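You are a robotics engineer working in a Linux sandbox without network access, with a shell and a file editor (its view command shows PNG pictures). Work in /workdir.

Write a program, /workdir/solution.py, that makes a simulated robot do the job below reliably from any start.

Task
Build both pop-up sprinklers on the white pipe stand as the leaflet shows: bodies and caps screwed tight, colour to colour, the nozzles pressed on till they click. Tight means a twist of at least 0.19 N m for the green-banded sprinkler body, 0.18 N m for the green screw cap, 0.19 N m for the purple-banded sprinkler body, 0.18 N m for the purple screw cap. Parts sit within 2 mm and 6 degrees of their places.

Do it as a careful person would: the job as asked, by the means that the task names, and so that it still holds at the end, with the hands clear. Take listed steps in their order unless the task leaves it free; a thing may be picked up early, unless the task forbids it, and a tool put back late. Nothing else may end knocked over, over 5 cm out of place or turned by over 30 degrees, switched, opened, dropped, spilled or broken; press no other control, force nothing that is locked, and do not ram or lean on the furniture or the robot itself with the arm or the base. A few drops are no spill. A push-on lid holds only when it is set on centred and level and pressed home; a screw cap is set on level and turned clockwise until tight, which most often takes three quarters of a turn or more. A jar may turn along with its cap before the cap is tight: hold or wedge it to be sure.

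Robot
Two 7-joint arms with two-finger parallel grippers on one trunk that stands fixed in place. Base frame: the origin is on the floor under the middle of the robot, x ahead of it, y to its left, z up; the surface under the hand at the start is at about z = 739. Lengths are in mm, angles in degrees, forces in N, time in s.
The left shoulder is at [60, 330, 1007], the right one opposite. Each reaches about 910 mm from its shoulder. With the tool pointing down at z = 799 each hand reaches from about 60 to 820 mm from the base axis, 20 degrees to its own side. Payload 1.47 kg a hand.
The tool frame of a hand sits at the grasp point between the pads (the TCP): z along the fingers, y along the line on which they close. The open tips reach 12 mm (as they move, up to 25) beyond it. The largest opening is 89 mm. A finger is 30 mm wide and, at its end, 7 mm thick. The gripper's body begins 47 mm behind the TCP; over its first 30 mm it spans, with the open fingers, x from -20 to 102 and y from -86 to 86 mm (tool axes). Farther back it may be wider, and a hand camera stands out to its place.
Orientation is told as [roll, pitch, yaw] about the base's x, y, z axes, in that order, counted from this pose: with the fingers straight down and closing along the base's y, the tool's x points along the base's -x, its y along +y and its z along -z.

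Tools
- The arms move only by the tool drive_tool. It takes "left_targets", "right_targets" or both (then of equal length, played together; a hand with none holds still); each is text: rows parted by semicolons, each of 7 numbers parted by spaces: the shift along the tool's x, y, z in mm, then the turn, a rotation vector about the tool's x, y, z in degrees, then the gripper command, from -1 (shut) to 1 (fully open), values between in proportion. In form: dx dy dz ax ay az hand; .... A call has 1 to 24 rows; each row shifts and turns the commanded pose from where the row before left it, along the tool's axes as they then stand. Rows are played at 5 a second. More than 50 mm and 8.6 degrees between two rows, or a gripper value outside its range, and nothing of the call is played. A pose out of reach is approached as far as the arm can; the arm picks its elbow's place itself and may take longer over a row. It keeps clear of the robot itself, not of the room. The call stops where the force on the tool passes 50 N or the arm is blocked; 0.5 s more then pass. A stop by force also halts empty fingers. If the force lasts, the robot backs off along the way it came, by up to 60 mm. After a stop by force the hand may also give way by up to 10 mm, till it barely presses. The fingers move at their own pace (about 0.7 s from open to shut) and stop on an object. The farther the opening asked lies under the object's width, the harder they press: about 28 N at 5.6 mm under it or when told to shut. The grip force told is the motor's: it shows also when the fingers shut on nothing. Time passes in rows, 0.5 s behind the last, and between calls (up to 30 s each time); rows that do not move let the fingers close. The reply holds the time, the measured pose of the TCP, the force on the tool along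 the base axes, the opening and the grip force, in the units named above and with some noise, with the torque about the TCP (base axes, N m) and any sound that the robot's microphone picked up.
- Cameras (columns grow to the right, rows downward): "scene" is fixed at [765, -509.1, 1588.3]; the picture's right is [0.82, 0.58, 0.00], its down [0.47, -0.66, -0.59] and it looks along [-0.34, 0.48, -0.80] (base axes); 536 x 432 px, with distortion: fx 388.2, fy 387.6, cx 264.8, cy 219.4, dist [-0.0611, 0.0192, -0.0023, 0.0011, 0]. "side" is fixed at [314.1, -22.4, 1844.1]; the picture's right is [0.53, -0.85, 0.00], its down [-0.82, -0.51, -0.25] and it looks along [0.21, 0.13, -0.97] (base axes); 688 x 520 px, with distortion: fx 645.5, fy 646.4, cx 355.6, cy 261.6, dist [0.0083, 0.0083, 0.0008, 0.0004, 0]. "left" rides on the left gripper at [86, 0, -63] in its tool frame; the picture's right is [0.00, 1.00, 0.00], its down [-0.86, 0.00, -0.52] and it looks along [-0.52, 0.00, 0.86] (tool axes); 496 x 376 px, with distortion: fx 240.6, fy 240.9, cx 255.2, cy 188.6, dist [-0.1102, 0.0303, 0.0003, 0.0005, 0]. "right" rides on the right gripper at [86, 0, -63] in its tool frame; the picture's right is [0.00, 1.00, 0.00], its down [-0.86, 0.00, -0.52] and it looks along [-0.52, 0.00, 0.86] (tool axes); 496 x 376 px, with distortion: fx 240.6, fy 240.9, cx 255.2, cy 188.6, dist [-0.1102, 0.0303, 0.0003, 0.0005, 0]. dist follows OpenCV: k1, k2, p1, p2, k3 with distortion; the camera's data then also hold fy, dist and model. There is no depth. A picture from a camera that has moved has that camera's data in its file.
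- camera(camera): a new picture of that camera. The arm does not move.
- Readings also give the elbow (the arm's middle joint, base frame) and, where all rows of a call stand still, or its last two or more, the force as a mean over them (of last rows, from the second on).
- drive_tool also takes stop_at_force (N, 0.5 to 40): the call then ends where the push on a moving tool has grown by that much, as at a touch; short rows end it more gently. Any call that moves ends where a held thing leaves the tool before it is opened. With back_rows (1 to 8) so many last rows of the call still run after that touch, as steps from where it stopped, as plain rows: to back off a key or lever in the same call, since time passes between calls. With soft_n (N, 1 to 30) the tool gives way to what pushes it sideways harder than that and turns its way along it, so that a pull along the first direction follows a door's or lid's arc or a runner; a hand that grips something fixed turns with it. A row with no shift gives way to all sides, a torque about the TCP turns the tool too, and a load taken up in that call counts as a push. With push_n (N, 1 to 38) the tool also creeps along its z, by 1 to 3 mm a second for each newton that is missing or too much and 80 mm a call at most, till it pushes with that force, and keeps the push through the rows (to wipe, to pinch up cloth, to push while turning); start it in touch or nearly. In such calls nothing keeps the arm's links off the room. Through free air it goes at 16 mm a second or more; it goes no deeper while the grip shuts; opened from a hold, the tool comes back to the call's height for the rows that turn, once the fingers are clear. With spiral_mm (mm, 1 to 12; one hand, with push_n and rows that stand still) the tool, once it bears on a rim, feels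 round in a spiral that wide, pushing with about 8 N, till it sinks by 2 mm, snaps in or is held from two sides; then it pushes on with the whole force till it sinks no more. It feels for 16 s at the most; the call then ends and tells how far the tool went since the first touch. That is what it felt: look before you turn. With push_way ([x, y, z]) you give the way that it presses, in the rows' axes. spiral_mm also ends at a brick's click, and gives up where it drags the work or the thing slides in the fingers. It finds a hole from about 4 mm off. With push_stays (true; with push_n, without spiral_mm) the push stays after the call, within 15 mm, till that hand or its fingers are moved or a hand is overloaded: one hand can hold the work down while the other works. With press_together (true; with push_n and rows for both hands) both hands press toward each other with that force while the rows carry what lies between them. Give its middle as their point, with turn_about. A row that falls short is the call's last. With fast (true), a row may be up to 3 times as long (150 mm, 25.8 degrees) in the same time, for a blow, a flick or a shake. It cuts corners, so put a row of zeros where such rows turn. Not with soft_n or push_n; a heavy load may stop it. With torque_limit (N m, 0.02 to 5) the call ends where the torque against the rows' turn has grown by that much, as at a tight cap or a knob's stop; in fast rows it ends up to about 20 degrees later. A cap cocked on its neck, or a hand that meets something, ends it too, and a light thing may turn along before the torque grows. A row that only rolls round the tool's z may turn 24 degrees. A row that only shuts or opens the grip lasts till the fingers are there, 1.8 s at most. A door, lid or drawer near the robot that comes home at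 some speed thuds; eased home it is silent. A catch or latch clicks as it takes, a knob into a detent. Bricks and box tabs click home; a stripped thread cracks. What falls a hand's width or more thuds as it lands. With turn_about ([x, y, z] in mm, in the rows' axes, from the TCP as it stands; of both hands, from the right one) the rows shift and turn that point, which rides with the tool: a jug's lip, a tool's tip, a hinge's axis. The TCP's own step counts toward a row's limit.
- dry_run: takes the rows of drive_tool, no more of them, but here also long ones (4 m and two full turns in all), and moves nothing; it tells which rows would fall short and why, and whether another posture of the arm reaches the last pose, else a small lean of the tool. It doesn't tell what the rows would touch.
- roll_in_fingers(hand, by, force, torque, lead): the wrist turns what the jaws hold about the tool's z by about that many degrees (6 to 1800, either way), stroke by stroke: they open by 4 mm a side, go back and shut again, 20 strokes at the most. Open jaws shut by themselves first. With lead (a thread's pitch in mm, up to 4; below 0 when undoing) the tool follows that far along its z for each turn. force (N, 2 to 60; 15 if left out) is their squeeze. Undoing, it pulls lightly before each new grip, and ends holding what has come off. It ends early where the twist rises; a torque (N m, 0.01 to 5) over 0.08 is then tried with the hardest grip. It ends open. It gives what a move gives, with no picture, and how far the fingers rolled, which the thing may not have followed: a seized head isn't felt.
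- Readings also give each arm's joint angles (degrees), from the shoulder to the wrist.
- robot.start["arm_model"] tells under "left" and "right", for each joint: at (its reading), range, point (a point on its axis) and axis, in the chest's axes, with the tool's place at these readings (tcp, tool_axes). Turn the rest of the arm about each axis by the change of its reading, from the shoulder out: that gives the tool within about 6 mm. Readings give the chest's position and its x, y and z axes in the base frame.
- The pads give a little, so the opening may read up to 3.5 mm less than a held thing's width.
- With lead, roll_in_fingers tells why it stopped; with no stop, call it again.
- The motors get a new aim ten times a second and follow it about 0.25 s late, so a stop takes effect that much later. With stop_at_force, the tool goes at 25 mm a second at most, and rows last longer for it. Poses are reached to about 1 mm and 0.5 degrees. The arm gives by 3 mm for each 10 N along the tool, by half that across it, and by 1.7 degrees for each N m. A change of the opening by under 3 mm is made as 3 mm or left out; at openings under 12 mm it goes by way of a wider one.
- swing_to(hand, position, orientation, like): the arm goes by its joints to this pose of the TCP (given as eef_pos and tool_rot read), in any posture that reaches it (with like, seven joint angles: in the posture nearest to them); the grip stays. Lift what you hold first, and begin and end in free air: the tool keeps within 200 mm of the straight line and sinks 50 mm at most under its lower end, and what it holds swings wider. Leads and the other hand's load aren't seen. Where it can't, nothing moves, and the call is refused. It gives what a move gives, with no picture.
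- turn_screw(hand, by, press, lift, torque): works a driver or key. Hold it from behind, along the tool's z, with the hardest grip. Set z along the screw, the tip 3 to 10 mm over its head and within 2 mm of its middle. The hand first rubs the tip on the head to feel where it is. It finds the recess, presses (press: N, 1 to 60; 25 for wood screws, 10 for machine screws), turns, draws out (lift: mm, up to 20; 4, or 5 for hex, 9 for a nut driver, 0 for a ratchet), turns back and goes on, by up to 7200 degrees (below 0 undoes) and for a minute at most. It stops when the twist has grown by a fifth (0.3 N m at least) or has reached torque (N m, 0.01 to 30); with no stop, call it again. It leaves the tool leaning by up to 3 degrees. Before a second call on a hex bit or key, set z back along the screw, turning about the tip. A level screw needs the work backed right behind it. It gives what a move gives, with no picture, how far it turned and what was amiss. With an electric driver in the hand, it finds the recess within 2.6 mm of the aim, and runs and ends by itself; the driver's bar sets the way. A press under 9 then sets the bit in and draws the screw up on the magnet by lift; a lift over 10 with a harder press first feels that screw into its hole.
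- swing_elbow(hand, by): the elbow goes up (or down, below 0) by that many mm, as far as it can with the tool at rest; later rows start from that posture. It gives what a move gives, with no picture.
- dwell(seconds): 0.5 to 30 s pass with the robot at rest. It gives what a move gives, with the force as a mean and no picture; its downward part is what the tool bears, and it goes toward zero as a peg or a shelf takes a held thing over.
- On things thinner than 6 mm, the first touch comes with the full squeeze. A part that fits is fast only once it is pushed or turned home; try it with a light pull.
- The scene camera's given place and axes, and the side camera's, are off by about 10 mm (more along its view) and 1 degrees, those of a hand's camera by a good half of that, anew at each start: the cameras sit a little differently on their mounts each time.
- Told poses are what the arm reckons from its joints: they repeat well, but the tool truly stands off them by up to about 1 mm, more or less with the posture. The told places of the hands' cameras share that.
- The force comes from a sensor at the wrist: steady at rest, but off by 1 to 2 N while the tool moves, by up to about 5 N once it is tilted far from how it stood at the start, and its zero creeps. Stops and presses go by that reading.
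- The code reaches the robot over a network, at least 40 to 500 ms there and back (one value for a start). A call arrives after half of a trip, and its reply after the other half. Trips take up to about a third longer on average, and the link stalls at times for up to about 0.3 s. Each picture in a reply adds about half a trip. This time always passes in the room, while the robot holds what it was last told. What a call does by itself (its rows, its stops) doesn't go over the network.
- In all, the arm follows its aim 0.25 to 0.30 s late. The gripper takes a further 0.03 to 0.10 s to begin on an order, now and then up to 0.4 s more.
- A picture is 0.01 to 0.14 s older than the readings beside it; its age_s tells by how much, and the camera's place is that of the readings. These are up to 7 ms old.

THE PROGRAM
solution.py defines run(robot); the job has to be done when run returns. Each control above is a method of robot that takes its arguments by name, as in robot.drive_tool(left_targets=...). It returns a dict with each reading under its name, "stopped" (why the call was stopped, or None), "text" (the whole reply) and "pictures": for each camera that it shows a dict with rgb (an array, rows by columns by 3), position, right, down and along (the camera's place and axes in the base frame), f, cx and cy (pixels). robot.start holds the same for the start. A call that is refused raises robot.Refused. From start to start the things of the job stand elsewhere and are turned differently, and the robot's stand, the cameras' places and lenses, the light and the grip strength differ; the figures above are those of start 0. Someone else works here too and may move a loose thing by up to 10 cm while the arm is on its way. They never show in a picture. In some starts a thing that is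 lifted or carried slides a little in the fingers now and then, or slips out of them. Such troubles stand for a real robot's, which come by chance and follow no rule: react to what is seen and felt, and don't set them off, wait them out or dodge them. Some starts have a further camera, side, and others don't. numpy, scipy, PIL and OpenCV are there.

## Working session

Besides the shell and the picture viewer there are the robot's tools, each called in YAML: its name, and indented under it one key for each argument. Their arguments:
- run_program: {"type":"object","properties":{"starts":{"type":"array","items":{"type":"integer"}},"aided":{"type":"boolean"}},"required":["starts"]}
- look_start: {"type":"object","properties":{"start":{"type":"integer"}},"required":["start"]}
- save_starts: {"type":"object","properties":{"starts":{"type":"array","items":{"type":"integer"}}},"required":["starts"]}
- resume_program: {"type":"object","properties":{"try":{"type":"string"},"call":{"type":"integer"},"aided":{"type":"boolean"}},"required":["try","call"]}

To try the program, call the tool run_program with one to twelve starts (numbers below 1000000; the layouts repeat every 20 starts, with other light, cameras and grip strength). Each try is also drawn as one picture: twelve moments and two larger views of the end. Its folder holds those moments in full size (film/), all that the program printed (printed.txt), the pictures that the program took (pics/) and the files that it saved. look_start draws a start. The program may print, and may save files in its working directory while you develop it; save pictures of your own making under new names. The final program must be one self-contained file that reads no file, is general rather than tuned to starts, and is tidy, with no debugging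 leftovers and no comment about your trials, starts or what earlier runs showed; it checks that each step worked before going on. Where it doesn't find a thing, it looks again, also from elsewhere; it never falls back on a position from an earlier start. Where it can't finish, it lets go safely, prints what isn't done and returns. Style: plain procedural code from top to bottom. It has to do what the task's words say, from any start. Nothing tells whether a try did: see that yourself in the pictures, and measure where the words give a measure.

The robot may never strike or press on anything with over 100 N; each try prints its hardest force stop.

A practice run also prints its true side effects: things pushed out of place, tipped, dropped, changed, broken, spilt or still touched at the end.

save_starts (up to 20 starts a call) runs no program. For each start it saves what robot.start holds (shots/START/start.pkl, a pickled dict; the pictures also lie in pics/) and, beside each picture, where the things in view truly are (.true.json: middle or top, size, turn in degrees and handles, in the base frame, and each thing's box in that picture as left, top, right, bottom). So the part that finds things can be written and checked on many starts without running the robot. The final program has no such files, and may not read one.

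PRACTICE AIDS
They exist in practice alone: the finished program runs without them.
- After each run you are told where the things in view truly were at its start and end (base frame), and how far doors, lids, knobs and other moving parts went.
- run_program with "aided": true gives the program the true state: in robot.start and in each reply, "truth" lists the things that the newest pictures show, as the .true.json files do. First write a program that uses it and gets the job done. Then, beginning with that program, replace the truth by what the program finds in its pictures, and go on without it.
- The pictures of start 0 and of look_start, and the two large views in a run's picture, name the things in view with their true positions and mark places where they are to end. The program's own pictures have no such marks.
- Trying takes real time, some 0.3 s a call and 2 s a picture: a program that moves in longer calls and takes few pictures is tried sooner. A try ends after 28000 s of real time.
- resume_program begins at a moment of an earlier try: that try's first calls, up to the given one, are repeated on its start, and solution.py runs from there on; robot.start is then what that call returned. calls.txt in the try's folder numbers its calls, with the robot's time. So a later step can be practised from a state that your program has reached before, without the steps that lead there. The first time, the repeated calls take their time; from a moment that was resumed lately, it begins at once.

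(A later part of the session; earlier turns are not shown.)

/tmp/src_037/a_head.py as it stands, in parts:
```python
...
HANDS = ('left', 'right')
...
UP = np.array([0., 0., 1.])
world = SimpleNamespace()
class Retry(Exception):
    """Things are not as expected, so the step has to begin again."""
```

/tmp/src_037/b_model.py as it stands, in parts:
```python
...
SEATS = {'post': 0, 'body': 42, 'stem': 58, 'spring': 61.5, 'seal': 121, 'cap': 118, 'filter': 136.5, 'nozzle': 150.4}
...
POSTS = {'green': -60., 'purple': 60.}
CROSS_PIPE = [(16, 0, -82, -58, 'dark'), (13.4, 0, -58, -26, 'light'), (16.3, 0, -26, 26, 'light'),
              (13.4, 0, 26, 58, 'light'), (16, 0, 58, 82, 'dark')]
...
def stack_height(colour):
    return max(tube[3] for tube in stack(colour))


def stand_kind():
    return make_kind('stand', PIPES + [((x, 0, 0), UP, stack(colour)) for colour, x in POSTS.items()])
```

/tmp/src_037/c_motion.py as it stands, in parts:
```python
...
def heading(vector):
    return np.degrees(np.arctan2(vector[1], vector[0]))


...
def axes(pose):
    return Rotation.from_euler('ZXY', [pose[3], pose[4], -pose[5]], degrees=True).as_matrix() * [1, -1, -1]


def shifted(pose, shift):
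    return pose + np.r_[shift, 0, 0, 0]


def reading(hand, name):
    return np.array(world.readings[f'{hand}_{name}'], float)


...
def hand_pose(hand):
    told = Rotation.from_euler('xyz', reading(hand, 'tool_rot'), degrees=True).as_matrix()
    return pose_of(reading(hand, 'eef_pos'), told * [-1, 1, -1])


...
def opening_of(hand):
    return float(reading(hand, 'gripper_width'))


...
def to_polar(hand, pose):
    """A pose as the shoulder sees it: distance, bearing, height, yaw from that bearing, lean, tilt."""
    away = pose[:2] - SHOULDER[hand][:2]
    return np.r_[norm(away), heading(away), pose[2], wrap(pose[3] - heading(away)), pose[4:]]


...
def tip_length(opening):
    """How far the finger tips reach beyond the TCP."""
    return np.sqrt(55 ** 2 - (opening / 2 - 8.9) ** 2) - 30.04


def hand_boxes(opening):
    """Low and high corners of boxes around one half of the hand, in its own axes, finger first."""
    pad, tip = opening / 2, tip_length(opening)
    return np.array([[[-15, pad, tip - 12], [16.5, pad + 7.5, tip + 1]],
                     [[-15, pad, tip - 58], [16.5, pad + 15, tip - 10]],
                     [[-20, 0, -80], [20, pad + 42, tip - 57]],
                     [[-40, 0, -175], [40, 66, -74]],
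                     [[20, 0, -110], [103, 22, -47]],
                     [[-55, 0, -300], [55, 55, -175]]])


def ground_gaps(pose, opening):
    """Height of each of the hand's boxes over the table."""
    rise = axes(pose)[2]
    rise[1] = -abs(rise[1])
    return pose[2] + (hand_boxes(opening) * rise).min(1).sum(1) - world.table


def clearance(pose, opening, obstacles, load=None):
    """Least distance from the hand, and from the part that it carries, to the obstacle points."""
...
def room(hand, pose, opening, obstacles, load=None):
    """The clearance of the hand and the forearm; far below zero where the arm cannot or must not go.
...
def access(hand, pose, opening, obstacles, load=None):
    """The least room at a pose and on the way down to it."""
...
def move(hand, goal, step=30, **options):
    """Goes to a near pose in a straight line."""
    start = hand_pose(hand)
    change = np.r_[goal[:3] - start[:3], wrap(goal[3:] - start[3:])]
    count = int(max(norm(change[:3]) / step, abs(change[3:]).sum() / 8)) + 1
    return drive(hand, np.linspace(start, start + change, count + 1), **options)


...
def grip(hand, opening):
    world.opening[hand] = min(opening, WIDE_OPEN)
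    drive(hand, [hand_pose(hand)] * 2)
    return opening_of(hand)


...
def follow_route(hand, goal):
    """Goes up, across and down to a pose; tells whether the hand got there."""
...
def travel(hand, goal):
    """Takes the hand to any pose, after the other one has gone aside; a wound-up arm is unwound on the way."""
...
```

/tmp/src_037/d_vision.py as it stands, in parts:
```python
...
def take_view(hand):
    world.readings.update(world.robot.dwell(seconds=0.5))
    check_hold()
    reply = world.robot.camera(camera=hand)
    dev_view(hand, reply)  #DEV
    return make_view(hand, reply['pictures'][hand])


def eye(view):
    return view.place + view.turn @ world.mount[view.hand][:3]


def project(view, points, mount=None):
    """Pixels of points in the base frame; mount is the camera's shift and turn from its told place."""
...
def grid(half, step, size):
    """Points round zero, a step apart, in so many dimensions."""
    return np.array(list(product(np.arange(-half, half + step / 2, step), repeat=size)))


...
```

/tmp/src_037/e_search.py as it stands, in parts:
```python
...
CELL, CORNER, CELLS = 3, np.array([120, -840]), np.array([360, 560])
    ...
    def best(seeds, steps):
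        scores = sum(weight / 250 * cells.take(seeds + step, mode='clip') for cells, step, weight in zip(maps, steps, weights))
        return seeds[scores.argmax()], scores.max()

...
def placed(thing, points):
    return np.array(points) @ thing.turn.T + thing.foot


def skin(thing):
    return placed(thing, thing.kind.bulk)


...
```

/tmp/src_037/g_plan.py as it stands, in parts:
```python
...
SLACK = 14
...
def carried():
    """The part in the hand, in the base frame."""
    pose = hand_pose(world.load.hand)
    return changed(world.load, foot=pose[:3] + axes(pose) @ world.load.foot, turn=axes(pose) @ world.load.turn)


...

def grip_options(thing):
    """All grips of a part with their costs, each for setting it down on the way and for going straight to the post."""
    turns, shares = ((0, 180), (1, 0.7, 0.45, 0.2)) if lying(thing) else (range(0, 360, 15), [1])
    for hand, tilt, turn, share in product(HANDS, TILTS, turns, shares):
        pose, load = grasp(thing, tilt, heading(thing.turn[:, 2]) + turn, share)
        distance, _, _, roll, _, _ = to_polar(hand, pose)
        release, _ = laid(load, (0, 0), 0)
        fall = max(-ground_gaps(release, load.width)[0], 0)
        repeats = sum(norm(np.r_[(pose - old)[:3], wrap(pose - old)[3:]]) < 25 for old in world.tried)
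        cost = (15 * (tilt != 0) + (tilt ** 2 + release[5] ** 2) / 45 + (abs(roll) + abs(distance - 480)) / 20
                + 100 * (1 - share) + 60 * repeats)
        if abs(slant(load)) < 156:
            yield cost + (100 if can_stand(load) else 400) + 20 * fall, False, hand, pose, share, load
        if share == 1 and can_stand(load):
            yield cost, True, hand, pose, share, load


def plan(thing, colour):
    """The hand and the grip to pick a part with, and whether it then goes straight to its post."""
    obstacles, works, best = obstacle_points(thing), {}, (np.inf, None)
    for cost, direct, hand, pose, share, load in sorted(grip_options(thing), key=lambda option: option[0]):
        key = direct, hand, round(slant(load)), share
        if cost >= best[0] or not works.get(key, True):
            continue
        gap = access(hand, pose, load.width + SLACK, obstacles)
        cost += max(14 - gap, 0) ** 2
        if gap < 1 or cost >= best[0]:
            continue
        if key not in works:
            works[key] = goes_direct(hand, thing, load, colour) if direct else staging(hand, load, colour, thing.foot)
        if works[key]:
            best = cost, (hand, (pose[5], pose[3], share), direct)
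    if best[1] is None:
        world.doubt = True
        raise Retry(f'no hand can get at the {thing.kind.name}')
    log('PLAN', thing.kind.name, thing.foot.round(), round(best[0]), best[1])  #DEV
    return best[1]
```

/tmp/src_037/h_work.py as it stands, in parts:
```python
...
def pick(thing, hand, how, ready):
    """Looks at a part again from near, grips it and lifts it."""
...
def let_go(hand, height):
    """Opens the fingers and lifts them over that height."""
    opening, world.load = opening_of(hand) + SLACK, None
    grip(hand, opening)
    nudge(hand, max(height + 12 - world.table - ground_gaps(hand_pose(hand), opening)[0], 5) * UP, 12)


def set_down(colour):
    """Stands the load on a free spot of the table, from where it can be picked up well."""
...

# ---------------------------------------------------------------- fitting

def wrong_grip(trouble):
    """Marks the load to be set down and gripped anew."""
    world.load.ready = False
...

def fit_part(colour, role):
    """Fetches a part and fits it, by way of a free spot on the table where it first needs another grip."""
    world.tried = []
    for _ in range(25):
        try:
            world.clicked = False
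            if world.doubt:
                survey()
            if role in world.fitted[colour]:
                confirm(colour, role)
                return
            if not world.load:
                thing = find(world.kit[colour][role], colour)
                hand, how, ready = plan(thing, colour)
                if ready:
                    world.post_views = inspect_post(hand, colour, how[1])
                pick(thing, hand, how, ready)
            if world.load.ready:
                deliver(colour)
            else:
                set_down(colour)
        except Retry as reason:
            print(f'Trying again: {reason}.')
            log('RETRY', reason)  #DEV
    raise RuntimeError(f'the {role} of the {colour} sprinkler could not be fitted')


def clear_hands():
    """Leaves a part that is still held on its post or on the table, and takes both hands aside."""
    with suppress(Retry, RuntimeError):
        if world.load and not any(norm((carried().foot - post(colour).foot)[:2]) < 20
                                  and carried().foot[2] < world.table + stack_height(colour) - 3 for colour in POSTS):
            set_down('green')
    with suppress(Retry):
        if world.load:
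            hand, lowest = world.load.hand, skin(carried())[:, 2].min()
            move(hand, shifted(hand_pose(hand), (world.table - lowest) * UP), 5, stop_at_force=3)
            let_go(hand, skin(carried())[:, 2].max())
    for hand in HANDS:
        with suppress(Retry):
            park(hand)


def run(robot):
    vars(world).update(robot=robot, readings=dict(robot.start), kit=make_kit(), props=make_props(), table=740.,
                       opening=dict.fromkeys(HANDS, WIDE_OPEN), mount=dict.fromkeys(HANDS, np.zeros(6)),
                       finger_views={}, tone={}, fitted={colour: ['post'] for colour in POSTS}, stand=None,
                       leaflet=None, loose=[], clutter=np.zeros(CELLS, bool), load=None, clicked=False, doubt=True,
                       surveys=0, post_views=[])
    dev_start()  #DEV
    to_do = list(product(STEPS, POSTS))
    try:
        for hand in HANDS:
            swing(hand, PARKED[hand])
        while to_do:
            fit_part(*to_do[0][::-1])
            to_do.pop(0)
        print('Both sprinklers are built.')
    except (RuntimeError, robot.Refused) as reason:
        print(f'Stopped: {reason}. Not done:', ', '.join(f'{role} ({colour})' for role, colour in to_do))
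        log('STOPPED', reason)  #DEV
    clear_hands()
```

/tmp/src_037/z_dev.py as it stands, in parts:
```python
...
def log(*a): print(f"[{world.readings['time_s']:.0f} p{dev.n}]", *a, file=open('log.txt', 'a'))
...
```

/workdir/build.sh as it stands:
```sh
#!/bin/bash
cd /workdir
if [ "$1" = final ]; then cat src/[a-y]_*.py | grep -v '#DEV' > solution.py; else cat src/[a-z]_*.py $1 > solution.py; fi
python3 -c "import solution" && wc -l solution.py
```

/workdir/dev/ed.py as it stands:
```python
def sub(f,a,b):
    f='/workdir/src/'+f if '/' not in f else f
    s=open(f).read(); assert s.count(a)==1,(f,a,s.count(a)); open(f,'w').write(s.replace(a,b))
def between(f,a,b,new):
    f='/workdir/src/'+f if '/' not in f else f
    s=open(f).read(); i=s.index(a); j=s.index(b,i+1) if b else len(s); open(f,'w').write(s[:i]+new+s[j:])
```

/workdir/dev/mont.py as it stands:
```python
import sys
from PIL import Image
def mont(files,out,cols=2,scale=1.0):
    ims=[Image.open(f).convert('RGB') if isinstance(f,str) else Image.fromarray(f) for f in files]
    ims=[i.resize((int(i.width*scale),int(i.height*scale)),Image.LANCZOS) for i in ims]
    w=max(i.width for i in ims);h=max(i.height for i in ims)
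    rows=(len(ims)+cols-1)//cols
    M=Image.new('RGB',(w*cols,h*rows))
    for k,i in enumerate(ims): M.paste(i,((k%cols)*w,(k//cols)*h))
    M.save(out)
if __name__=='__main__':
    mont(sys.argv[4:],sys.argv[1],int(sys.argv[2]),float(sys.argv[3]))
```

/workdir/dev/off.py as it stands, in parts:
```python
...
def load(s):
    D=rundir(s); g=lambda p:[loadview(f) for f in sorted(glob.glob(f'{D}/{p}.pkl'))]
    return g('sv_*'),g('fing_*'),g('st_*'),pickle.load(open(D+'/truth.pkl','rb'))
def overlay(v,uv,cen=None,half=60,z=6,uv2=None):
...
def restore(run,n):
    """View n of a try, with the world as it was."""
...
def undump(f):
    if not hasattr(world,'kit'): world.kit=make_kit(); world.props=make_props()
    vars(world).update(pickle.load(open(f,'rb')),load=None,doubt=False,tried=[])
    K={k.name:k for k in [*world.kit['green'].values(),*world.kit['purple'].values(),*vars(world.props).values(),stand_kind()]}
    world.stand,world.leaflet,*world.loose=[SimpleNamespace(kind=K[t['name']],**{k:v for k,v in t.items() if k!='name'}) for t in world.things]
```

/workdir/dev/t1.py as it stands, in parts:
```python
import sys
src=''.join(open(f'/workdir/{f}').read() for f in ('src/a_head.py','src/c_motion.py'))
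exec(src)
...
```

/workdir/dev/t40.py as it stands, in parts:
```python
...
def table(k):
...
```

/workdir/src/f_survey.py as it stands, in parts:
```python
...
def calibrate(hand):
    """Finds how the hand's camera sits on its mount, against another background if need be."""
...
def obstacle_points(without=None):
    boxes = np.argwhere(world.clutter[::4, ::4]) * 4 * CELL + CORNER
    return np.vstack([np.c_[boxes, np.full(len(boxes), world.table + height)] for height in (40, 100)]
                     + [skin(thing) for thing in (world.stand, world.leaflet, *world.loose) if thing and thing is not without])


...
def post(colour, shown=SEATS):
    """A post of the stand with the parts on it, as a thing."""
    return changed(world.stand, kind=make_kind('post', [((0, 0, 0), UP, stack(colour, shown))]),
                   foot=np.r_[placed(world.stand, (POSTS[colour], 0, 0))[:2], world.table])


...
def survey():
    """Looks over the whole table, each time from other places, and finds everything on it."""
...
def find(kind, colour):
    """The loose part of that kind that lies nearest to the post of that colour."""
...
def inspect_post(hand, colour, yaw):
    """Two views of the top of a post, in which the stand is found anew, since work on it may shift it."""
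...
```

View /workdir/v/a.png

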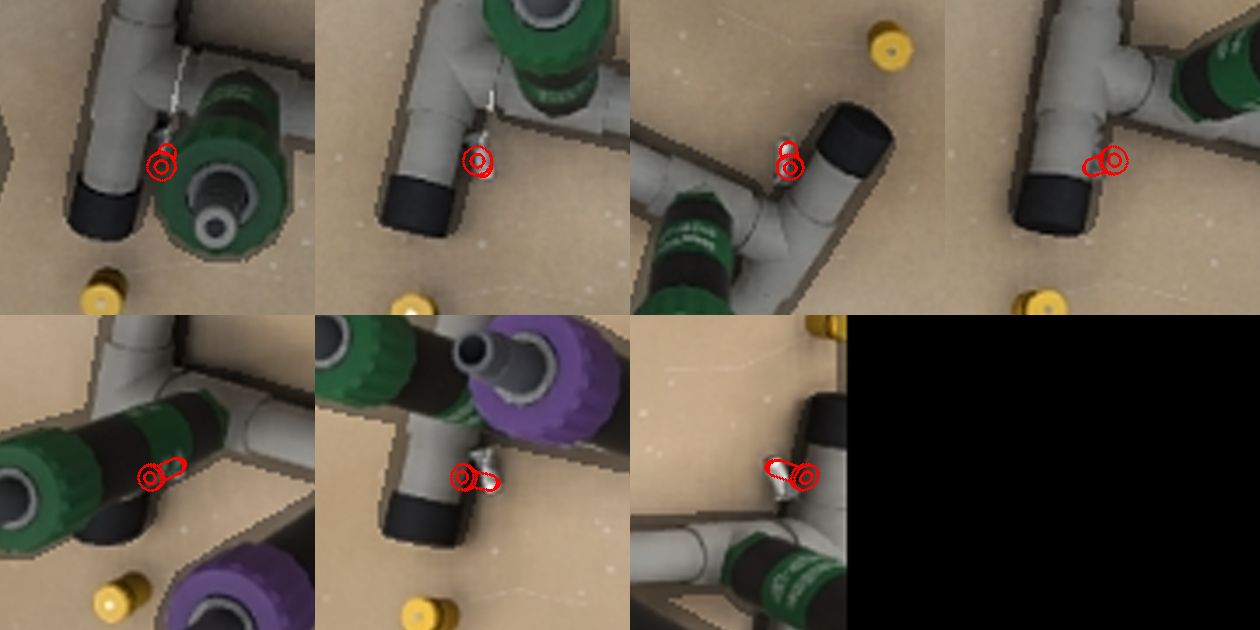

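```bash
cd /workdir && python3 - <<'E'
exec(open('dev/ed.py').read())
sub('g_plan.py','''    """The hand and the grip to pick a part with, and whether it then goes straight to its post."""''','''    """The hand and the grip to pick a part with, and whether it then goes straight to its post; None if there is none."""''')
sub('g_plan.py','''    if best[1] is None:
        world.doubt = True
        raise Retry(f'no hand can get at the {thing.kind.name}')
    log('PLAN', thing.kind.name, thing.foot.round(), round(best[0]), best[1])  #DEV''','''    log('PLAN', thing.kind.name, thing.foot.round(), np.round(best[0]), best[1])  #DEV''')
sub('h_work.py','''

# ---------------------------------------------------------------- fitting
''','''

def draw_stand(shift):
    """Grips the stand by the leading end of a pipe and draws it over the table."""
    stand, width, grips = world.stand, 2 * CROSS_PIPE[0][0], []
    for hand, x, y, turn in product(HANDS, (-115, 115), (-70, 70), (-90, 90)):
        pose = np.r_[placed(stand, (x, y, 10 + tip_length(width))), heading(stand.turn[:, 0]) + turn, 0, 0]
        if min(access(hand, pose, width + SLACK, obstacle_points()),
               access(hand, shifted(pose, shift), width + SLACK, obstacle_points(stand))) > 6:
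            grips.append(((pose[:3] - stand.foot) @ shift / norm(shift) - strain(hand, pose), hand, pose))
    if not grips:
        raise Retry('no hand can get at the stand')
    _, hand, pose = max(grips, key=lambda option: option[0])
    grip(hand, width + SLACK)
    travel(hand, shifted(pose, 45 * UP))
    if not move(hand, pose, 5, stop_at_force=5) and abs(grip(hand, 0) - width) < 4:
        move(hand, shifted(pose, shift), 3, stop_at_force=20)
        done = (hand_pose(hand) - pose)[:3] * [1, 1, 0]
        stand.foot, world.drawn = stand.foot + done, world.drawn + done
    log('DRAWN', shift, world.drawn, opening_of(hand), hand, pose.round(), reading(hand, 'ft_force'), reading(hand, 'ft_torque'))  #DEV
    let_go(hand, world.table + width)


def make_room(thing, colour):
    """Sets a part aside that lies against this one, or else draws the stand away from it."""
    def gain(shift):
        spare = min(others.query(skin(world.stand) + share * shift)[0].min() for share in (0.3, 0.6, 1))
        return min(near.query(skin(world.stand) + shift)[0].min(), 50) - norm(shift) / 5 - 5 * max(12 - spare, 0)

    near, others = KDTree(skin(thing)), KDTree(obstacle_points(world.stand))
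    for other in world.loose:
        if other is not thing and other.kind.role in SEATS and near.query(skin(other))[0].min() < 30:
            choice = plan(other, colour)
            if choice:
                pick(other, *choice[:2], False)
                set_down(colour)
                return
    shift = max(grid(60, 10, 2) @ np.eye(2, 3) - world.drawn, key=gain)
    if norm(shift) > 15:
        draw_stand(shift)


# ---------------------------------------------------------------- fitting
''')
sub('h_work.py','''    for _ in range(25):
        try:''','''    for attempt in range(25):
        try:''')
sub('h_work.py','''                thing = find(world.kit[colour][role], colour)
                hand, how, ready = plan(thing, colour)
                if ready:
                    world.post_views = inspect_post(hand, colour, how[1])
                pick(thing, hand, how, ready)
''','''                fetch(colour, role, attempt > 0)
''')
sub('h_work.py','''def fit_part(colour, role):''','''def fetch(colour, role, may_clear):
    """Picks up the part of that role; if it is hemmed in, room may be made round it for the next attempt."""
    thing = find(world.kit[colour][role], colour)
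    choice = plan(thing, colour)
    if not choice:
        world.doubt = True
        if may_clear:
            make_room(thing, colour)
        raise Retry(f'no hand could get at the {thing.kind.name}')
    hand, how, ready = choice
    if ready:
        world.post_views = inspect_post(hand, colour, how[1])
    pick(thing, hand, how, ready)


def fit_part(colour, role):''')
sub('h_work.py','''    """Leaves a part that is still held on its post or on the table, and takes both hands aside."""''','''    """Leaves a part that is still held on its post or on the table, puts the stand back and takes both hands aside."""''')
sub('h_work.py','''            let_go(hand, skin(carried())[:, 2].max())
    for hand in HANDS:''','''            let_go(hand, skin(carried())[:, 2].max())
    for _ in range(3):
        with suppress(Retry):
            if norm(world.drawn) > 15:
                survey()
                draw_stand(-world.drawn)
    for hand in HANDS:''')
sub('h_work.py','surveys=0, post_views=[])','surveys=0, post_views=[], drawn=np.zeros(3))')
sub('h_work.py','def clear_hands():','def tidy_up():')
sub('h_work.py','    clear_hands()','    tidy_up()')
sub('g_plan.py','''def grip_options(thing):''','''def strain(hand, pose):
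    """How far a pose lies from those that suit the arm best."""
    distance, _, _, roll, _, _ = to_polar(hand, pose)
    return (abs(roll) + abs(distance - 480)) / 20


def grip_options(thing):''')
sub('g_plan.py','''        distance, _, _, roll, _, _ = to_polar(hand, pose)
        release''','''        release''')
sub('g_plan.py','''        cost = (15 * (tilt != 0) + (tilt ** 2 + release[5] ** 2) / 45 + (abs(roll) + abs(distance - 480)) / 20
                + 100 * (1 - share) + 60 * repeats)''','''        cost = (15 * (tilt != 0) + (tilt ** 2 + release[5] ** 2) / 45 + strain(hand, pose)
                + 100 * (1 - share) + 60 * repeats)''')
E
ls dev/h_*; cat dev/h_swing.py | head -30; grep -n "2531\.\|2530\.\|2529\.\|2532\." runs/037_start104/calls.txt | cut -c1-120 | head
```

```text
dev/h_flip.py
dev/h_swing.py
dev/h_tamp.py


def run(robot):
    global log
    log=lambda *a: print(*a) if a[0]!='  >>' else None
    vars(world).update(robot=robot, readings=dict(robot.start), load=None, opening={'right': 0}, clicked=False, kit=make_kit(), table=742., stand=None, leaflet=None, loose=[], clutter=np.zeros(CELLS, bool), fitted={c:list(SEATS) for c in POSTS})
    h='right'
    say=lambda *t: print(*t, hand_pose(h).round(), reading(h,'joint angles').round(), world.readings['time_s'])
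    def go(q):
        for j in np.linspace(reading(h,'joint angles'),q,6)[1:]:
            p=pose_at(h,j)
            try: world.readings.update(robot.swing_to(hand=h, position=p[:3].tolist(), orientation=Rotation.from_matrix(axes(p) * [-1, 1, -1]).as_euler('xyz', degrees=True).tolist(), like=j.tolist()))
            except robot.Refused: drive(h,[pose_at(h,x) for x in np.linspace(reading(h,'joint angles'),j,40)])
        say('AT')
    park(h); say('parked')
    for q in ([-12.2,66.4,50.5,25.4,131.1,-93,-121.2],[175,-51.6,-92.3,62.4,-57.6,97.7,24.7],[120,-5,-155,90,0,83,0],[-170,-10,140,90,0,80,0]):
        go(q); park(h); say('parked')
        swing(h,np.array([560,-39,1074,175,0,0.])); say('there'); park(h)
1579:1579 2529.7 s drive_tool
1580:1580 2530.8 s dwell
1581:1581 2530.9 s camera
```

```bash
cd /workdir && cat > dev/h_resume.py <<'E'


RESUME = '/workdir/runs/037_start104/v171.pkl'
def dev_start():
    d = pickle.load(open(RESUME, 'rb'))
    vars(world).update(mount=d['mount'], table=d['table'], tone=d['tone'], fitted=d['fitted'], rim=d['rim'], surveys=1, finger_views=dict(left=1, right=1))
    for k in ('clutter', 'top'): setattr(world, k, np.unpackbits(d[k]).reshape(CELLS) > 0)
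    K = {k.name: k for k in [*world.kit['green'].values(), *world.kit['purple'].values(), *vars(world.props).values(), stand_kind()]}
    mk = lambda t: t and SimpleNamespace(kind=K[t['name']], **{k: v for k, v in t.items() if k != 'name'})
    world.load, world.stand, world.leaflet = map(mk, (d['load'], d['stand'], d['leaflet'])); world.loose = [mk(t) for t in d['loose']]
    world.opening = {h: opening_of(h) for h in HANDS}
    global fit_part
    old = fit_part
    fit_part = lambda colour, role: role in d['fitted'][colour] or old(colour, role)
E
./build.sh dev/h_resume.py
cat > /tmp/a.py <<'E'
exec(open('dev/off.py').read())
def grip(*a): raise Retry('go')
for n in (183,195,207):
    undump(f'worlds/w_037_start104_{n}.pkl'); world.drawn=np.zeros(3)
    t=[t for t in world.loose if t.kind.role=='filter'][0]
    def draw_stand(s):
        print(s, s@world.stand.turn); world.stand.foot+=s
    t0=time.time(); print(plan(t,'purple')); make_room(t,'purple'); print(plan(t,'purple'),time.time()-t0)
E
OMP_NUM_THREADS=1 python3 /tmp/a.py
```

```text
1879 solution.py
PLAN filter [520. 219. 746.] inf None
None
[40. 40.  0.] [-47.83  30.21  -0.  ]
PLAN filter [520. 219. 746.] 10.0 ('left', (np.float64(0.0), np.float64(189.78362286677557), 1), True)
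('left', (np.float64(0.0), np.float64(189.78362286677557), 1), True) 2.262593984603882
PLAN filter [515. 216. 749.] inf None
None
[50. 40.  0.] [-50.06  39.92  -0.01]
PLAN filter [515. 216. 749.] 460.0 ('left', (np.float64(-8.0), np.float64(195.31673993853278), 1), False)
('left', (np.float64(-8.0), np.float64(195.31673993853278), 1), False) 1.2065279483795166
PLAN filter [515. 217. 749.] inf None
None
[50. 40.  0.] [-50.05  39.94  -0.  ]
PLAN filter [515. 217. 749.] 455.0 ('left', (np.float64(-8.0), np.float64(189.73560863050594), 1), False)
('left', (np.float64(-8.0), np.float64(189.73560863050594), 1), False) 1.2241971492767334
```

resume_program:
  try: "037_start104"
  call: 1581
  aided: true

```text
start 104: the program ran to its end; ended at 3523 s after 590 calls; force stops 0; side effects: none; picture: runs/038_start104/film.png
truly, at the start (base frame, mm): white pipe stand middle [568.0, 118.0, 772.0], turned -102.0 degrees; short riser stem middle [636.0, 335.0, 795.0], turned -1.0 degrees; short riser spring middle [443.0, 406.0, 775.0], turned 34.0 degrees; wiper seal middle [766.0, 201.0, 752.0], turned 121.0 degrees; nozzle filter middle [434.0, 187.0, 756.0], turned 21.0 degrees; tall riser stem middle [530.0, -119.0, 812.0], turned -118.0 degrees; tall riser spring middle [350.0, -234.0, 805.0], turned -76.0 degrees; wiper seal middle [550.0, -196.0, 752.0], turned -46.0 degrees; nozzle filter middle [638.0, -211.0, 756.0], turned -34.0 degrees; green-banded sprinkler body middle [734.0, 98.0, 764.0], turned -147.0 degrees; green screw cap middle [748.0, 311.0, 754.0], turned 175.0 degrees; yellow spray nozzle middle [447.0, 251.0, 754.0], turned 128.0 degrees; purple-banded sprinkler body middle [367.0, -45.0, 764.0], turned -54.0 degrees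; purple screw cap middle [566.0, -314.0, 754.0], turned 161.0 degrees; red spray nozzle middle [583.0, -69.0, 754.0], turned -157.0 degrees; wooden parts holder middle [342.0, -205.0, 764.0], turned -76.0 degrees
truly, at the end (base frame, mm): white pipe stand middle [556.0, 121.0, 772.0], turned -103.0 degrees; short riser stem middle [555.0, 183.0, 853.0], turned -23.0 degrees; short riser spring middle [554.0, 183.0, 837.0], turned -6.0 degrees; wiper seal middle [556.0, 182.0, 874.0], turned 76.0 degrees; nozzle filter middle [528.0, 65.0, 929.0], turned -64.0 degrees; tall riser stem middle [528.0, 65.0, 870.0], turned -111.0 degrees; tall riser spring middle [527.0, 66.0, 855.0], turned -36.0 degrees; wiper seal middle [528.0, 66.0, 909.0], turned -38.0 degrees; nozzle filter middle [555.0, 183.0, 894.0], turned 1.0 degrees; green-banded sprinkler body middle [555.0, 183.0, 830.0], turned -149.0 degrees; green screw cap middle [555.0, 183.0, 871.0], turned -67.0 degrees; yellow spray nozzle middle [555.0, 183.0, 904.0], turned 131.0 degrees; purple-banded sprinkler body middle [528.0, 66.0, 848.0], turned 133.0 degrees; purple screw cap middle [528.0, 66.0, 906.0], turned -26.0 degrees; red spray nozzle middle [527.0, 65.0, 939.0], turned -140.0 degrees; wooden parts holder middle [511.0, 499.0, 764.0], turned -102.0 degrees
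Trying again: no hand could get at the filter.
Trying again: no hand could get at the filter.
Trying again: the left arm met something on its way to the filter.
Both sprinklers are built.
```

```bash
cd /workdir && grep -v "survey\|TRUTH\| near " runs/038_start104/log.txt | cut -c1-210 | head -70
```

```text
[2630 p12] table 745.5 stand [541.8 120.2 745. ] 0.11 0.8
[2630 p12] PLAN filter [515. 216. 749.] inf None
[2630 p12] RETRY no hand could get at the filter
[2743 p24] table 745.5 stand [541.6 120.2 745.2] 0.13 0.81
[2743 p24] PLAN filter [515. 216. 749.] inf None
[2778 p24] DRAWN [50. 40.  0.] [49.78326641 40.36724934  0.        ] 32.8 left [635. 217. 780. -13.   0.   0.] [-2.5 -3.9 -0.3] [0.36 0.02 0.02]
[2780 p24] RETRY no hand could get at the filter
[2878 p36] table 745.5 stand [590.5 161.7 745.1] 0.15 0.81
[2878 p36] PLAN filter [515. 216. 749.] 458.0 ('left', (-8.0, 193.85386825920756, 1), False)
[2905 p38]    close filter [526. 219. 751.] 82 score 0.79 0.79 1.57 err 0.2 
[2914 p39]   low [-0.04 -0.39 -0.32] z -0.12 0.79 0.84 1.0
[2917 p39]   >> stopped in row 4 (left hand): the force on the tool changed by as much as was asked; the commanded pose now lies on the row's line, as far along as the tool got [] {'stop_at_force': 5} 27.9
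[2918 p39] RETRY the left arm met something on its way to the filter
[2918 p39] PLAN filter [515. 216. 750.] 515.0 ('left', (-28.0, 194.31227337260606, 0.45), False)
[2936 p41]    close filter [526. 219. 753.] 66 score 0.8 0.82 1.53 err 0.4 
[2944 p42]   low [-0.16 -0.52  0.18] z 1.01 0.74 0.76 0.95
[2950 p42]   gripped 8.4 8.6 [   0.08   -0.07   -0.22 -360.07    0.      0.  ] [-0.1 -0.1  0.2  0.   0.   0. ] [ 0.1 -0.1  0.1]
[2951 p43]   load [-2.2 -4.3  0.1 -1.2] [0.6] [0.48] 6.8 8.4
[2965 p44]   load [-1.1 -5.3  0.1 -0.1] [0.55] [0.47] 6.3 8.4
[2967 p44]   set down [ 0.9 -0.3  6.2] [-0.8  0.2  3.2]
[2970 p44] PLAN filter [633. 402. 749.] 101.0 ('left', (45.0, 257.1619337274998, 1), True)
[2987 p46]   stand [0.2 0.  0.7] 1.54
[3005 p48]    close filter [637. 416. 751.] 82 score 0.77 0.78 1.54 err 0.5 
[3014 p49]   low [-0.02  0.1   0.14] z 0.61 0.73 0.71 0.94
[3020 p49]   gripped 12.8 13.4 [   0.26   -0.18   -0.56 -360.27    0.      0.1 ] [0. 0. 0. 0. 0. 0.] [ 0.3 -0.2  0.5]
[3022 p50]   load [ 0.3  0.3  0.2 -1. ] [0.73] [0.73] -0.4 12.8
[3051 p51]   load [ 1.4 -0.4  0.3 -1.1] [0.71] [0.68] -0.7 12.8
[3051 p51]   aim [ 0.08  0.28 -0.01] 0.78 [-0.74 -0.67  0.01] 0.77
[3062 p51]   FITTED filter [-1.  -0.6 16.5] [ 0.1  0.3 -0.4] False
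[3070 p51]   >> stopped in row 6 (left hand): the force on the tool changed by as much as was asked; the commanded pose now lies on the row's line, as far along as the tool got [] {'stop_at_force': 4} 0.0
[3082 p51]   tamp [-0.3  1.   9.3] 0.7 False
[3098 p53]   stand [0.3 0.1 0. ] 1.52
[3098 p53]   CHECK [-0.21 -0.53  0.93] 0.93 1.2
[3098 p53] PLAN yellow nozzle [446. 251. 745.] 4.0 ('left', (0.0, -13.548343214559225, 1), True)
[3118 p55]   stand [-0.2 -0.   0.4] 1.42
[3135 p57]    close yellow nozzle [447. 252. 754.] 0 score 0.8 0.82 1.8 err 0.6 
[3142 p58]   low [ 0.08 -0.17  0.17] z 0.43 0.81 0.82 0.97
[3151 p58]   gripped 20.9 20.5 [ 0.2   0.49  0.33  0.05 -0.2   0.  ] [0. 0. 0. 0. 0. 0.] [-0.  -0.4  0.5]
[3152 p59]   load [ 1.  -1.1  0.1  0. ] [0.8] [0.77] 0.2 20.9
[3168 p60]   load [ 1.8 -2.1  0.3 -0.4] [0.84] [0.76] 0.5 20.9
[3168 p60]   aim [-0.1 -0.   0. ] 0.77 [-0.75  0.1   0.  ] 0.72
[3188 p60]   FITTED yellow nozzle [ 0.4 -0.   3.7] [-3.4  0.7 22.2] False
[3205 p60]   >> stopped in row 8 (left hand): the force on the tool changed by as much as was asked; the commanded pose now lies on the row's line, as far along as the tool got [] {'stop_at_force': 4} 0.0
[3220 p60]   >>  ['heard: snap'] {} 0.0
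[3220 p60]   tamp [ 0.2 -0.9 22.9] 0.1 True
[3236 p62]   stand [-0.2  0.1 -0.6] 1.42
[3236 p62]   CHECK [-0.57 -0.03  0.72] 0.86 1.82
[3236 p62] PLAN red nozzle [583. -69. 745.] 5.0 ('right', (0.0, 22.441449658386418, 1), True)
[3262 p64]   stand [ 0.  -0.8  0.2] 1.39
[3279 p66]    close red nozzle [582. -69. 754.] 0 score 0.78 0.85 1.81 err 0.9 
[3285 p67]   low [0.18 0.02 0.35] z 0.34 0.81 0.75 0.98
[3291 p67]   gripped 20.9 20.5 [ 0.28 -0.06  0.43 -0.14  0.   -0.  ] [0. 0. 0. 0. 0. 0.] [-0.3  0.2  0.2]
[3292 p68]   load [ 0.5 -0.8 -0.1 -1.8] [0.76] [0.76] 0.3 20.9
[3308 p69]   load [ 1.2 -1.5 -0.1 -0.7] [0.82] [0.8] 0.5 20.9
[3308 p69]   aim [ 0.19  0.53 -0.  ] 0.75 [-1.14 -0.93  0.  ] 0.67
[3333 p69]   FITTED red nozzle [-0.8 -0.3  3.4] [-0.3  0.3 22.2] False
[3350 p69]   >> stopped in row 9 (right hand): the force on the tool changed by as much as was asked; the commanded pose now lies on the row's line, as far along as the tool got [] {'stop_at_force': 4} 0.0
[3368 p69]   >>  ['heard: snap'] {} 0.0
[3368 p69]   tamp [ 0.2  0.3 23.3] 0.0 True
[3382 p71]   stand [ 0.2  0.4 -0.3] 1.36
[3382 p71]   CHECK [-0.96 -0.44  0.86] 0.76 1.71
[3486 p83] table 745.5 stand [590.6 161.7 745.1] 0.11 0.81
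[3514 p83] DRAWN [-49.78326641 -40.36724934  -0.        ] [1.40184134 2.20355873 0.        ] 32.8 left [496.  66. 780. -13.   0.   0.] [1.3 0.8 0.4] [ 0.53 -0.25  0.03]
```

```bash
cd /workdir && grep "TRUTH" runs/038_start104/log.txt | awk -F'[][ ]' '$2>2870 && $2<3010' | cut -c1-150; cat > /tmp/a.py <<'E'
exec(open('dev/off.py').read())
ims=[]
for n in (38,39,42,43):
    v=restore('038_start104',n); ims.append(v.image.astype(np.uint8)); print(n,v.pose.round(1),reading('left','joint angles'),reading('left','ft_force'),[ (t['centre'],t['tilt']) for t in v.truth if 'filter' in t['name']])
    if n==39:
        t=[t for t in world.loose if t.kind.role=='filter'][0]; O=obstacle_points(t)
        for dz in (0,-10,-20,-27): print(dz,room('left',shifted(v.pose,dz*UP),27.9,O),clearance(shifted(v.pose,dz*UP),27.9,O),ground_gaps(shifted(v.pose,dz*UP),27.9)[0])
        for c in POSTS: print(c,((post(c).foot+stack_height(c)*UP-v.pose[:3]+18*UP)@axes(v.pose)).round())
mont(ims,'v/a.png',2,1.3)
E
OMP_NUM_THREADS=1 python3 /tmp/a.py
```

```text
[2951 p43]   TRUTH load off [-2.2 -0.   1.4] tilt 92 75.6
[2965 p44]   TRUTH load off [-2.7  0.5  1.6] tilt 107 90.3
[2981 p45]   TRUTH nozzle filter [637.0, 416.0, 751.0] 151.0 82 [740.0, 761.0]
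38 [ 525.4  218.8  981.8 -166.2    0.3   -0.1] [ -14.1    1.2   27.7  113.3   -0.4   65.5 -152.4] [-0.7 -2.2 -0.7] [([526.0, 219.0, 751.0], 82), ([605.0, 220.0, 894.0], 1)]
39 [ 542.7  223.4  800.6 -165.7    0.    -8.2] [ -13.1   17.8   26.   129.   -23.4   29.5 -134.5] [-0.9 -2.4 -0.6] [([526.0, 219.0, 751.0], 82), ([605.0, 220.0, 894.0], 1)]
0 8.714132940803365 8.714132940803365 27.256729171761776
-10 9.079811000027433 9.079811000027433 17.256729171761776
-20 9.65073094864374 9.65073094864374 7.256729171761776
-27 10.649133484582322 10.649133484582322 0.25672917176177634
green [ -76.  -19. -112.]
purple [ -25. -125. -153.]
42 [ 524.   218.3  805.4 -164.6    0.   -28. ] [-25.4  13.9  37.9 138.4 -78.9  20.4 -81.4] [-0.7 -1.4 -0.9] [([526.0, 219.0, 751.0], 82), ([605.0, 220.0, 894.0], 1)]
43 [ 523.5  217.8  776.5 -164.6    0.   -28. ] [-22.8  19.6  35.3 136.4 -89.3  22.  -72.4] [-0.8 -1.5 -0.8] [([528.0, 219.0, 752.0], 92), ([605.0, 220.0, 894.0], 1)]
```

View /workdir/v/a.png

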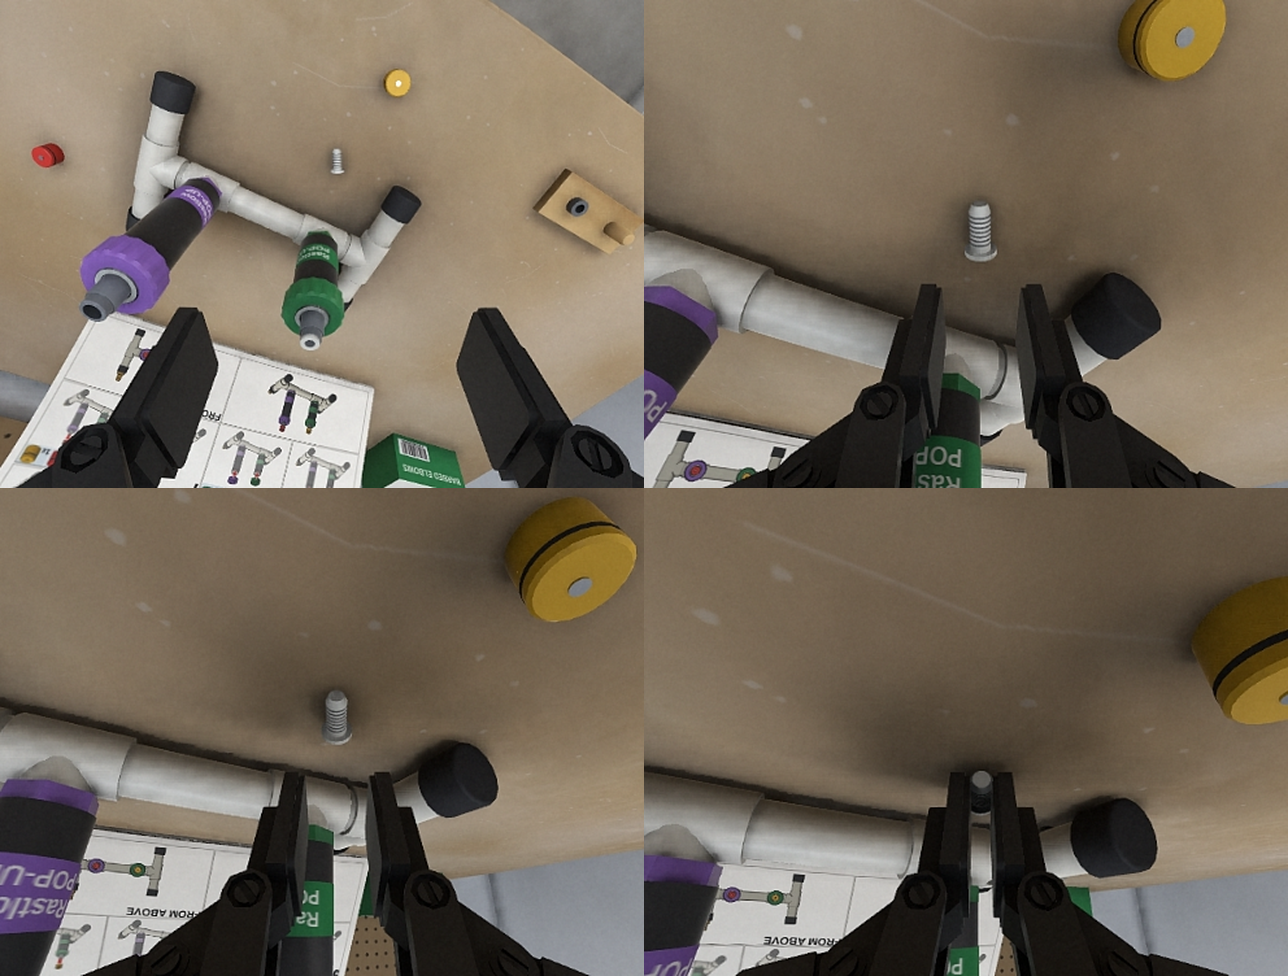

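```bash
cd /workdir && cat > dev/h_hand.py <<'E'


def fit_part(colour, role):
    if (colour, role) != ('green', 'body'): return
    calibrate('right')
    travel('right', np.array([560., -130, 1090, 90, 0, 0]))
    move('right', np.array([560., -60, 1090, 90, 0, 95]))
    for yaw in (0, 90):
        follow_route('left', np.array([560., 190, 950, yaw, 0, 0]))
        grip('left', 28)
        take_view('right')
E
./build.sh dev/h_hand.py
```

```text
1876 solution.py
```

run_program:
  starts: [104]
  aided: true

```text
start 104: the program ran to its end; ended at 53 s after 28 calls; force stops 0; side effects: none; picture: runs/039_start104/film.png
truly, at the start (base frame, mm): white pipe stand middle [568.0, 118.0, 772.0], turned -102.0 degrees; short riser stem middle [636.0, 335.0, 795.0], turned -1.0 degrees; short riser spring middle [443.0, 406.0, 775.0], turned 34.0 degrees; wiper seal middle [766.0, 201.0, 752.0], turned 121.0 degrees; nozzle filter middle [434.0, 187.0, 756.0], turned 21.0 degrees; tall riser stem middle [530.0, -119.0, 812.0], turned -118.0 degrees; tall riser spring middle [350.0, -234.0, 805.0], turned -76.0 degrees; wiper seal middle [550.0, -196.0, 752.0], turned -46.0 degrees; nozzle filter middle [638.0, -211.0, 756.0], turned -34.0 degrees; green-banded sprinkler body middle [734.0, 98.0, 764.0], turned -147.0 degrees; green screw cap middle [748.0, 311.0, 754.0], turned 175.0 degrees; yellow spray nozzle middle [447.0, 251.0, 754.0], turned 128.0 degrees; purple-banded sprinkler body middle [367.0, -45.0, 764.0], turned -54.0 degrees; purple screw cap middle [566.0, -314.0, 754.0], turned 161.0 degrees; red spray nozzle middle [583.0, -69.0, 754.0], turned -157.0 degrees; wooden parts holder middle [342.0, -205.0, 764.0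], turned -76.0 degrees
truly, at the end (base frame, mm): white pipe stand middle [568.0, 118.0, 772.0], turned -102.0 degrees; short riser stem middle [636.0, 335.0, 795.0], turned -1.0 degrees; short riser spring middle [443.0, 406.0, 775.0], turned 34.0 degrees; wiper seal middle [766.0, 201.0, 752.0], turned 121.0 degrees; nozzle filter middle [434.0, 187.0, 756.0], turned 21.0 degrees; tall riser stem middle [530.0, -119.0, 812.0], turned -118.0 degrees; tall riser spring middle [350.0, -234.0, 805.0], turned -76.0 degrees; wiper seal middle [550.0, -196.0, 752.0], turned -46.0 degrees; nozzle filter middle [638.0, -211.0, 756.0], turned -34.0 degrees; green-banded sprinkler body middle [734.0, 98.0, 764.0], turned -147.0 degrees; green screw cap middle [748.0, 311.0, 754.0], turned 175.0 degrees; yellow spray nozzle middle [447.0, 251.0, 754.0], turned 128.0 degrees; purple-banded sprinkler body middle [367.0, -45.0, 764.0], turned -54.0 degrees; purple screw cap middle [566.0, -314.0, 754.0], turned 161.0 degrees; red spray nozzle middle [583.0, -69.0, 754.0], turned -157.0 degrees; wooden parts holder middle [511.0, 499.0, 764.0], turned -102.0 degrees
Both sprinklers are built.
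```

```bash
cd /workdir && ./build.sh && ls runs/039_start104; cat > /tmp/a.py <<'E'
exec(open('dev/off.py').read())
ims=[]
N=len(glob.glob('runs/039_start104/v*.pkl'))
for n in (N-1,N):
    v=restore('039_start104',n); P=hand_pose('left'); print(P,v.pose)
    pts=[]
    for box,side in product(hand_boxes(28),(1,-1)):
        C=np.array(list(product(*box.T)))*[1,side,1]
        C[:,1 if n==N-1 else 0]=0
        for a,b in product(C,C):
            if (a!=b).sum()==1: pts.append(np.linspace(a,b,60))
    pts=np.vstack(pts)@axes(P).T+P[:3]
    ims.append(overlay(v,project(v,pts),half=150,z=2.6))
mont(ims,'v/a.png',2,1)
E
OMP_NUM_THREADS=1 python3 /tmp/a.py
```

```text
1865 solution.py
calls.txt
film
film.png
log.txt
pics
printed.txt
solution.py
v001.pkl
v002.pkl
v003.pkl
v004.pkl
[560.8 190.4 948.9   0.2   0.1   0.1] [ 559.6   -60.   1089.8    90.2    -0.09   94.9 ]
[560.5 189.6 950.3  89.7  -0.1  -0.1] [ 559.6   -60.   1089.8    90.2    -0.09   94.9 ]
```

View /workdir/v/a.png

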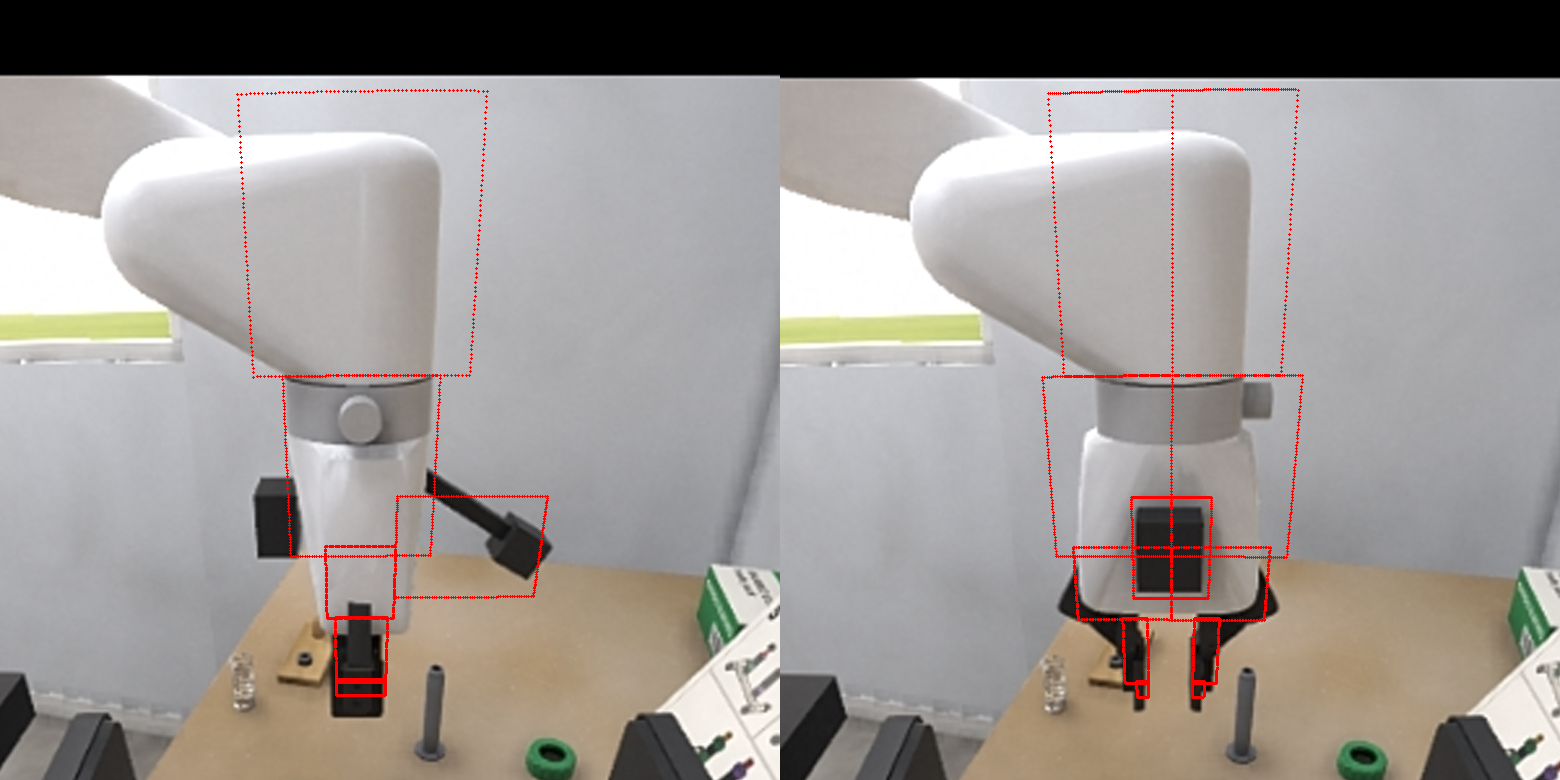

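```bash
cd /workdir && python3 - <<'E'
exec(open('dev/ed.py').read())
sub('c_motion.py','''                     [[20, 0, -110], [103, 22, -47]],
''','''                     [[20, 0, -110], [103, 22, -47]],
                     [[-60, 0, -120], [-30, 18, -73]],
''')
E
cat dev/t42.py | head -40; ls worlds | head -50 | tr '\n' ' '
```

```text
# random fallen parts: can the planner bring them upright?
exec(open('/workdir/dev/off.py').read())
log=lambda *a:None
rng=np.random.default_rng(int(sys.argv[1]))
for s in sys.argv[2:]:
    out=[]; t0=time.time()
    for role,ri in (('body',1),('stem',1),('spring',1),('seal',2),('cap',1),('cap',2),('filter',1),('nozzle',1),('nozzle',2)):
        undump(f'/workdir/worlds/{s}.pkl'); done=STEPS[:STEPS.index(role)]; colour=rng.choice(list(POSTS))
        world.fitted={c:['post']+done for c in POSTS}; world.stand.kind=stand_kind(); k=world.kit[colour][role]
        world.loose=[t for t in world.loose if t.kind.role not in done and t.kind is not k]
        free=free_room()
        while True:
            spot=post(colour).foot[:2]+rng.normal(0,110,2); rest=k.rests[ri]
            th=SimpleNamespace(kind=k,rest=rest,foot=np.r_[spot,world.table+rest[0]],turn=spin('z',rng.uniform(0,360))@spin('y',rest[1]))
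            if lookup(free.T,(skin(th)[:,:2]-CORNER)/CELL).min()>0: break
        line=[f'{role}{ri}@{lookup(free.T,(skin(th)[:,:2]-CORNER)/CELL).min():.0f}']; world.loose.append(th)
        for n in range(6):
            try: hand,how,ready=plan(th,colour)
            except Retry: line.append(f'FAIL{th.foot[:2].round()}'); break
            pose,ld=grasp(th,*how); world.tried.append(pose); world.loose.pop()
            line.append(f"{hand[0]}{how[0]:.0f}"+(f"s{how[2]}" if how[2]<1 else ''))
            if ready: break
            p,th=laid(ld,*staging(hand,ld,colour,th.foot)); world.loose.append(th)
        out.append('>'.join(line))
    print(s,round(time.time()-t0),*out,flush=True)
21.pkl 22.pkl 23.pkl 24.pkl 25.pkl 26.pkl 32.pkl 33.pkl 36.pkl 37.pkl 45.pkl 46.pkl 47.pkl 48.pkl 49.pkl 55.pkl 70.pkl 71.pkl 74.pkl 78.pkl 79.pkl w_037_start104_183.pkl w_037_start104_195.pkl w_037_start104_207.pkl w_037_start104_219.pkl w_037_start104_58.pkl w_037_start104_81.pkl 
```

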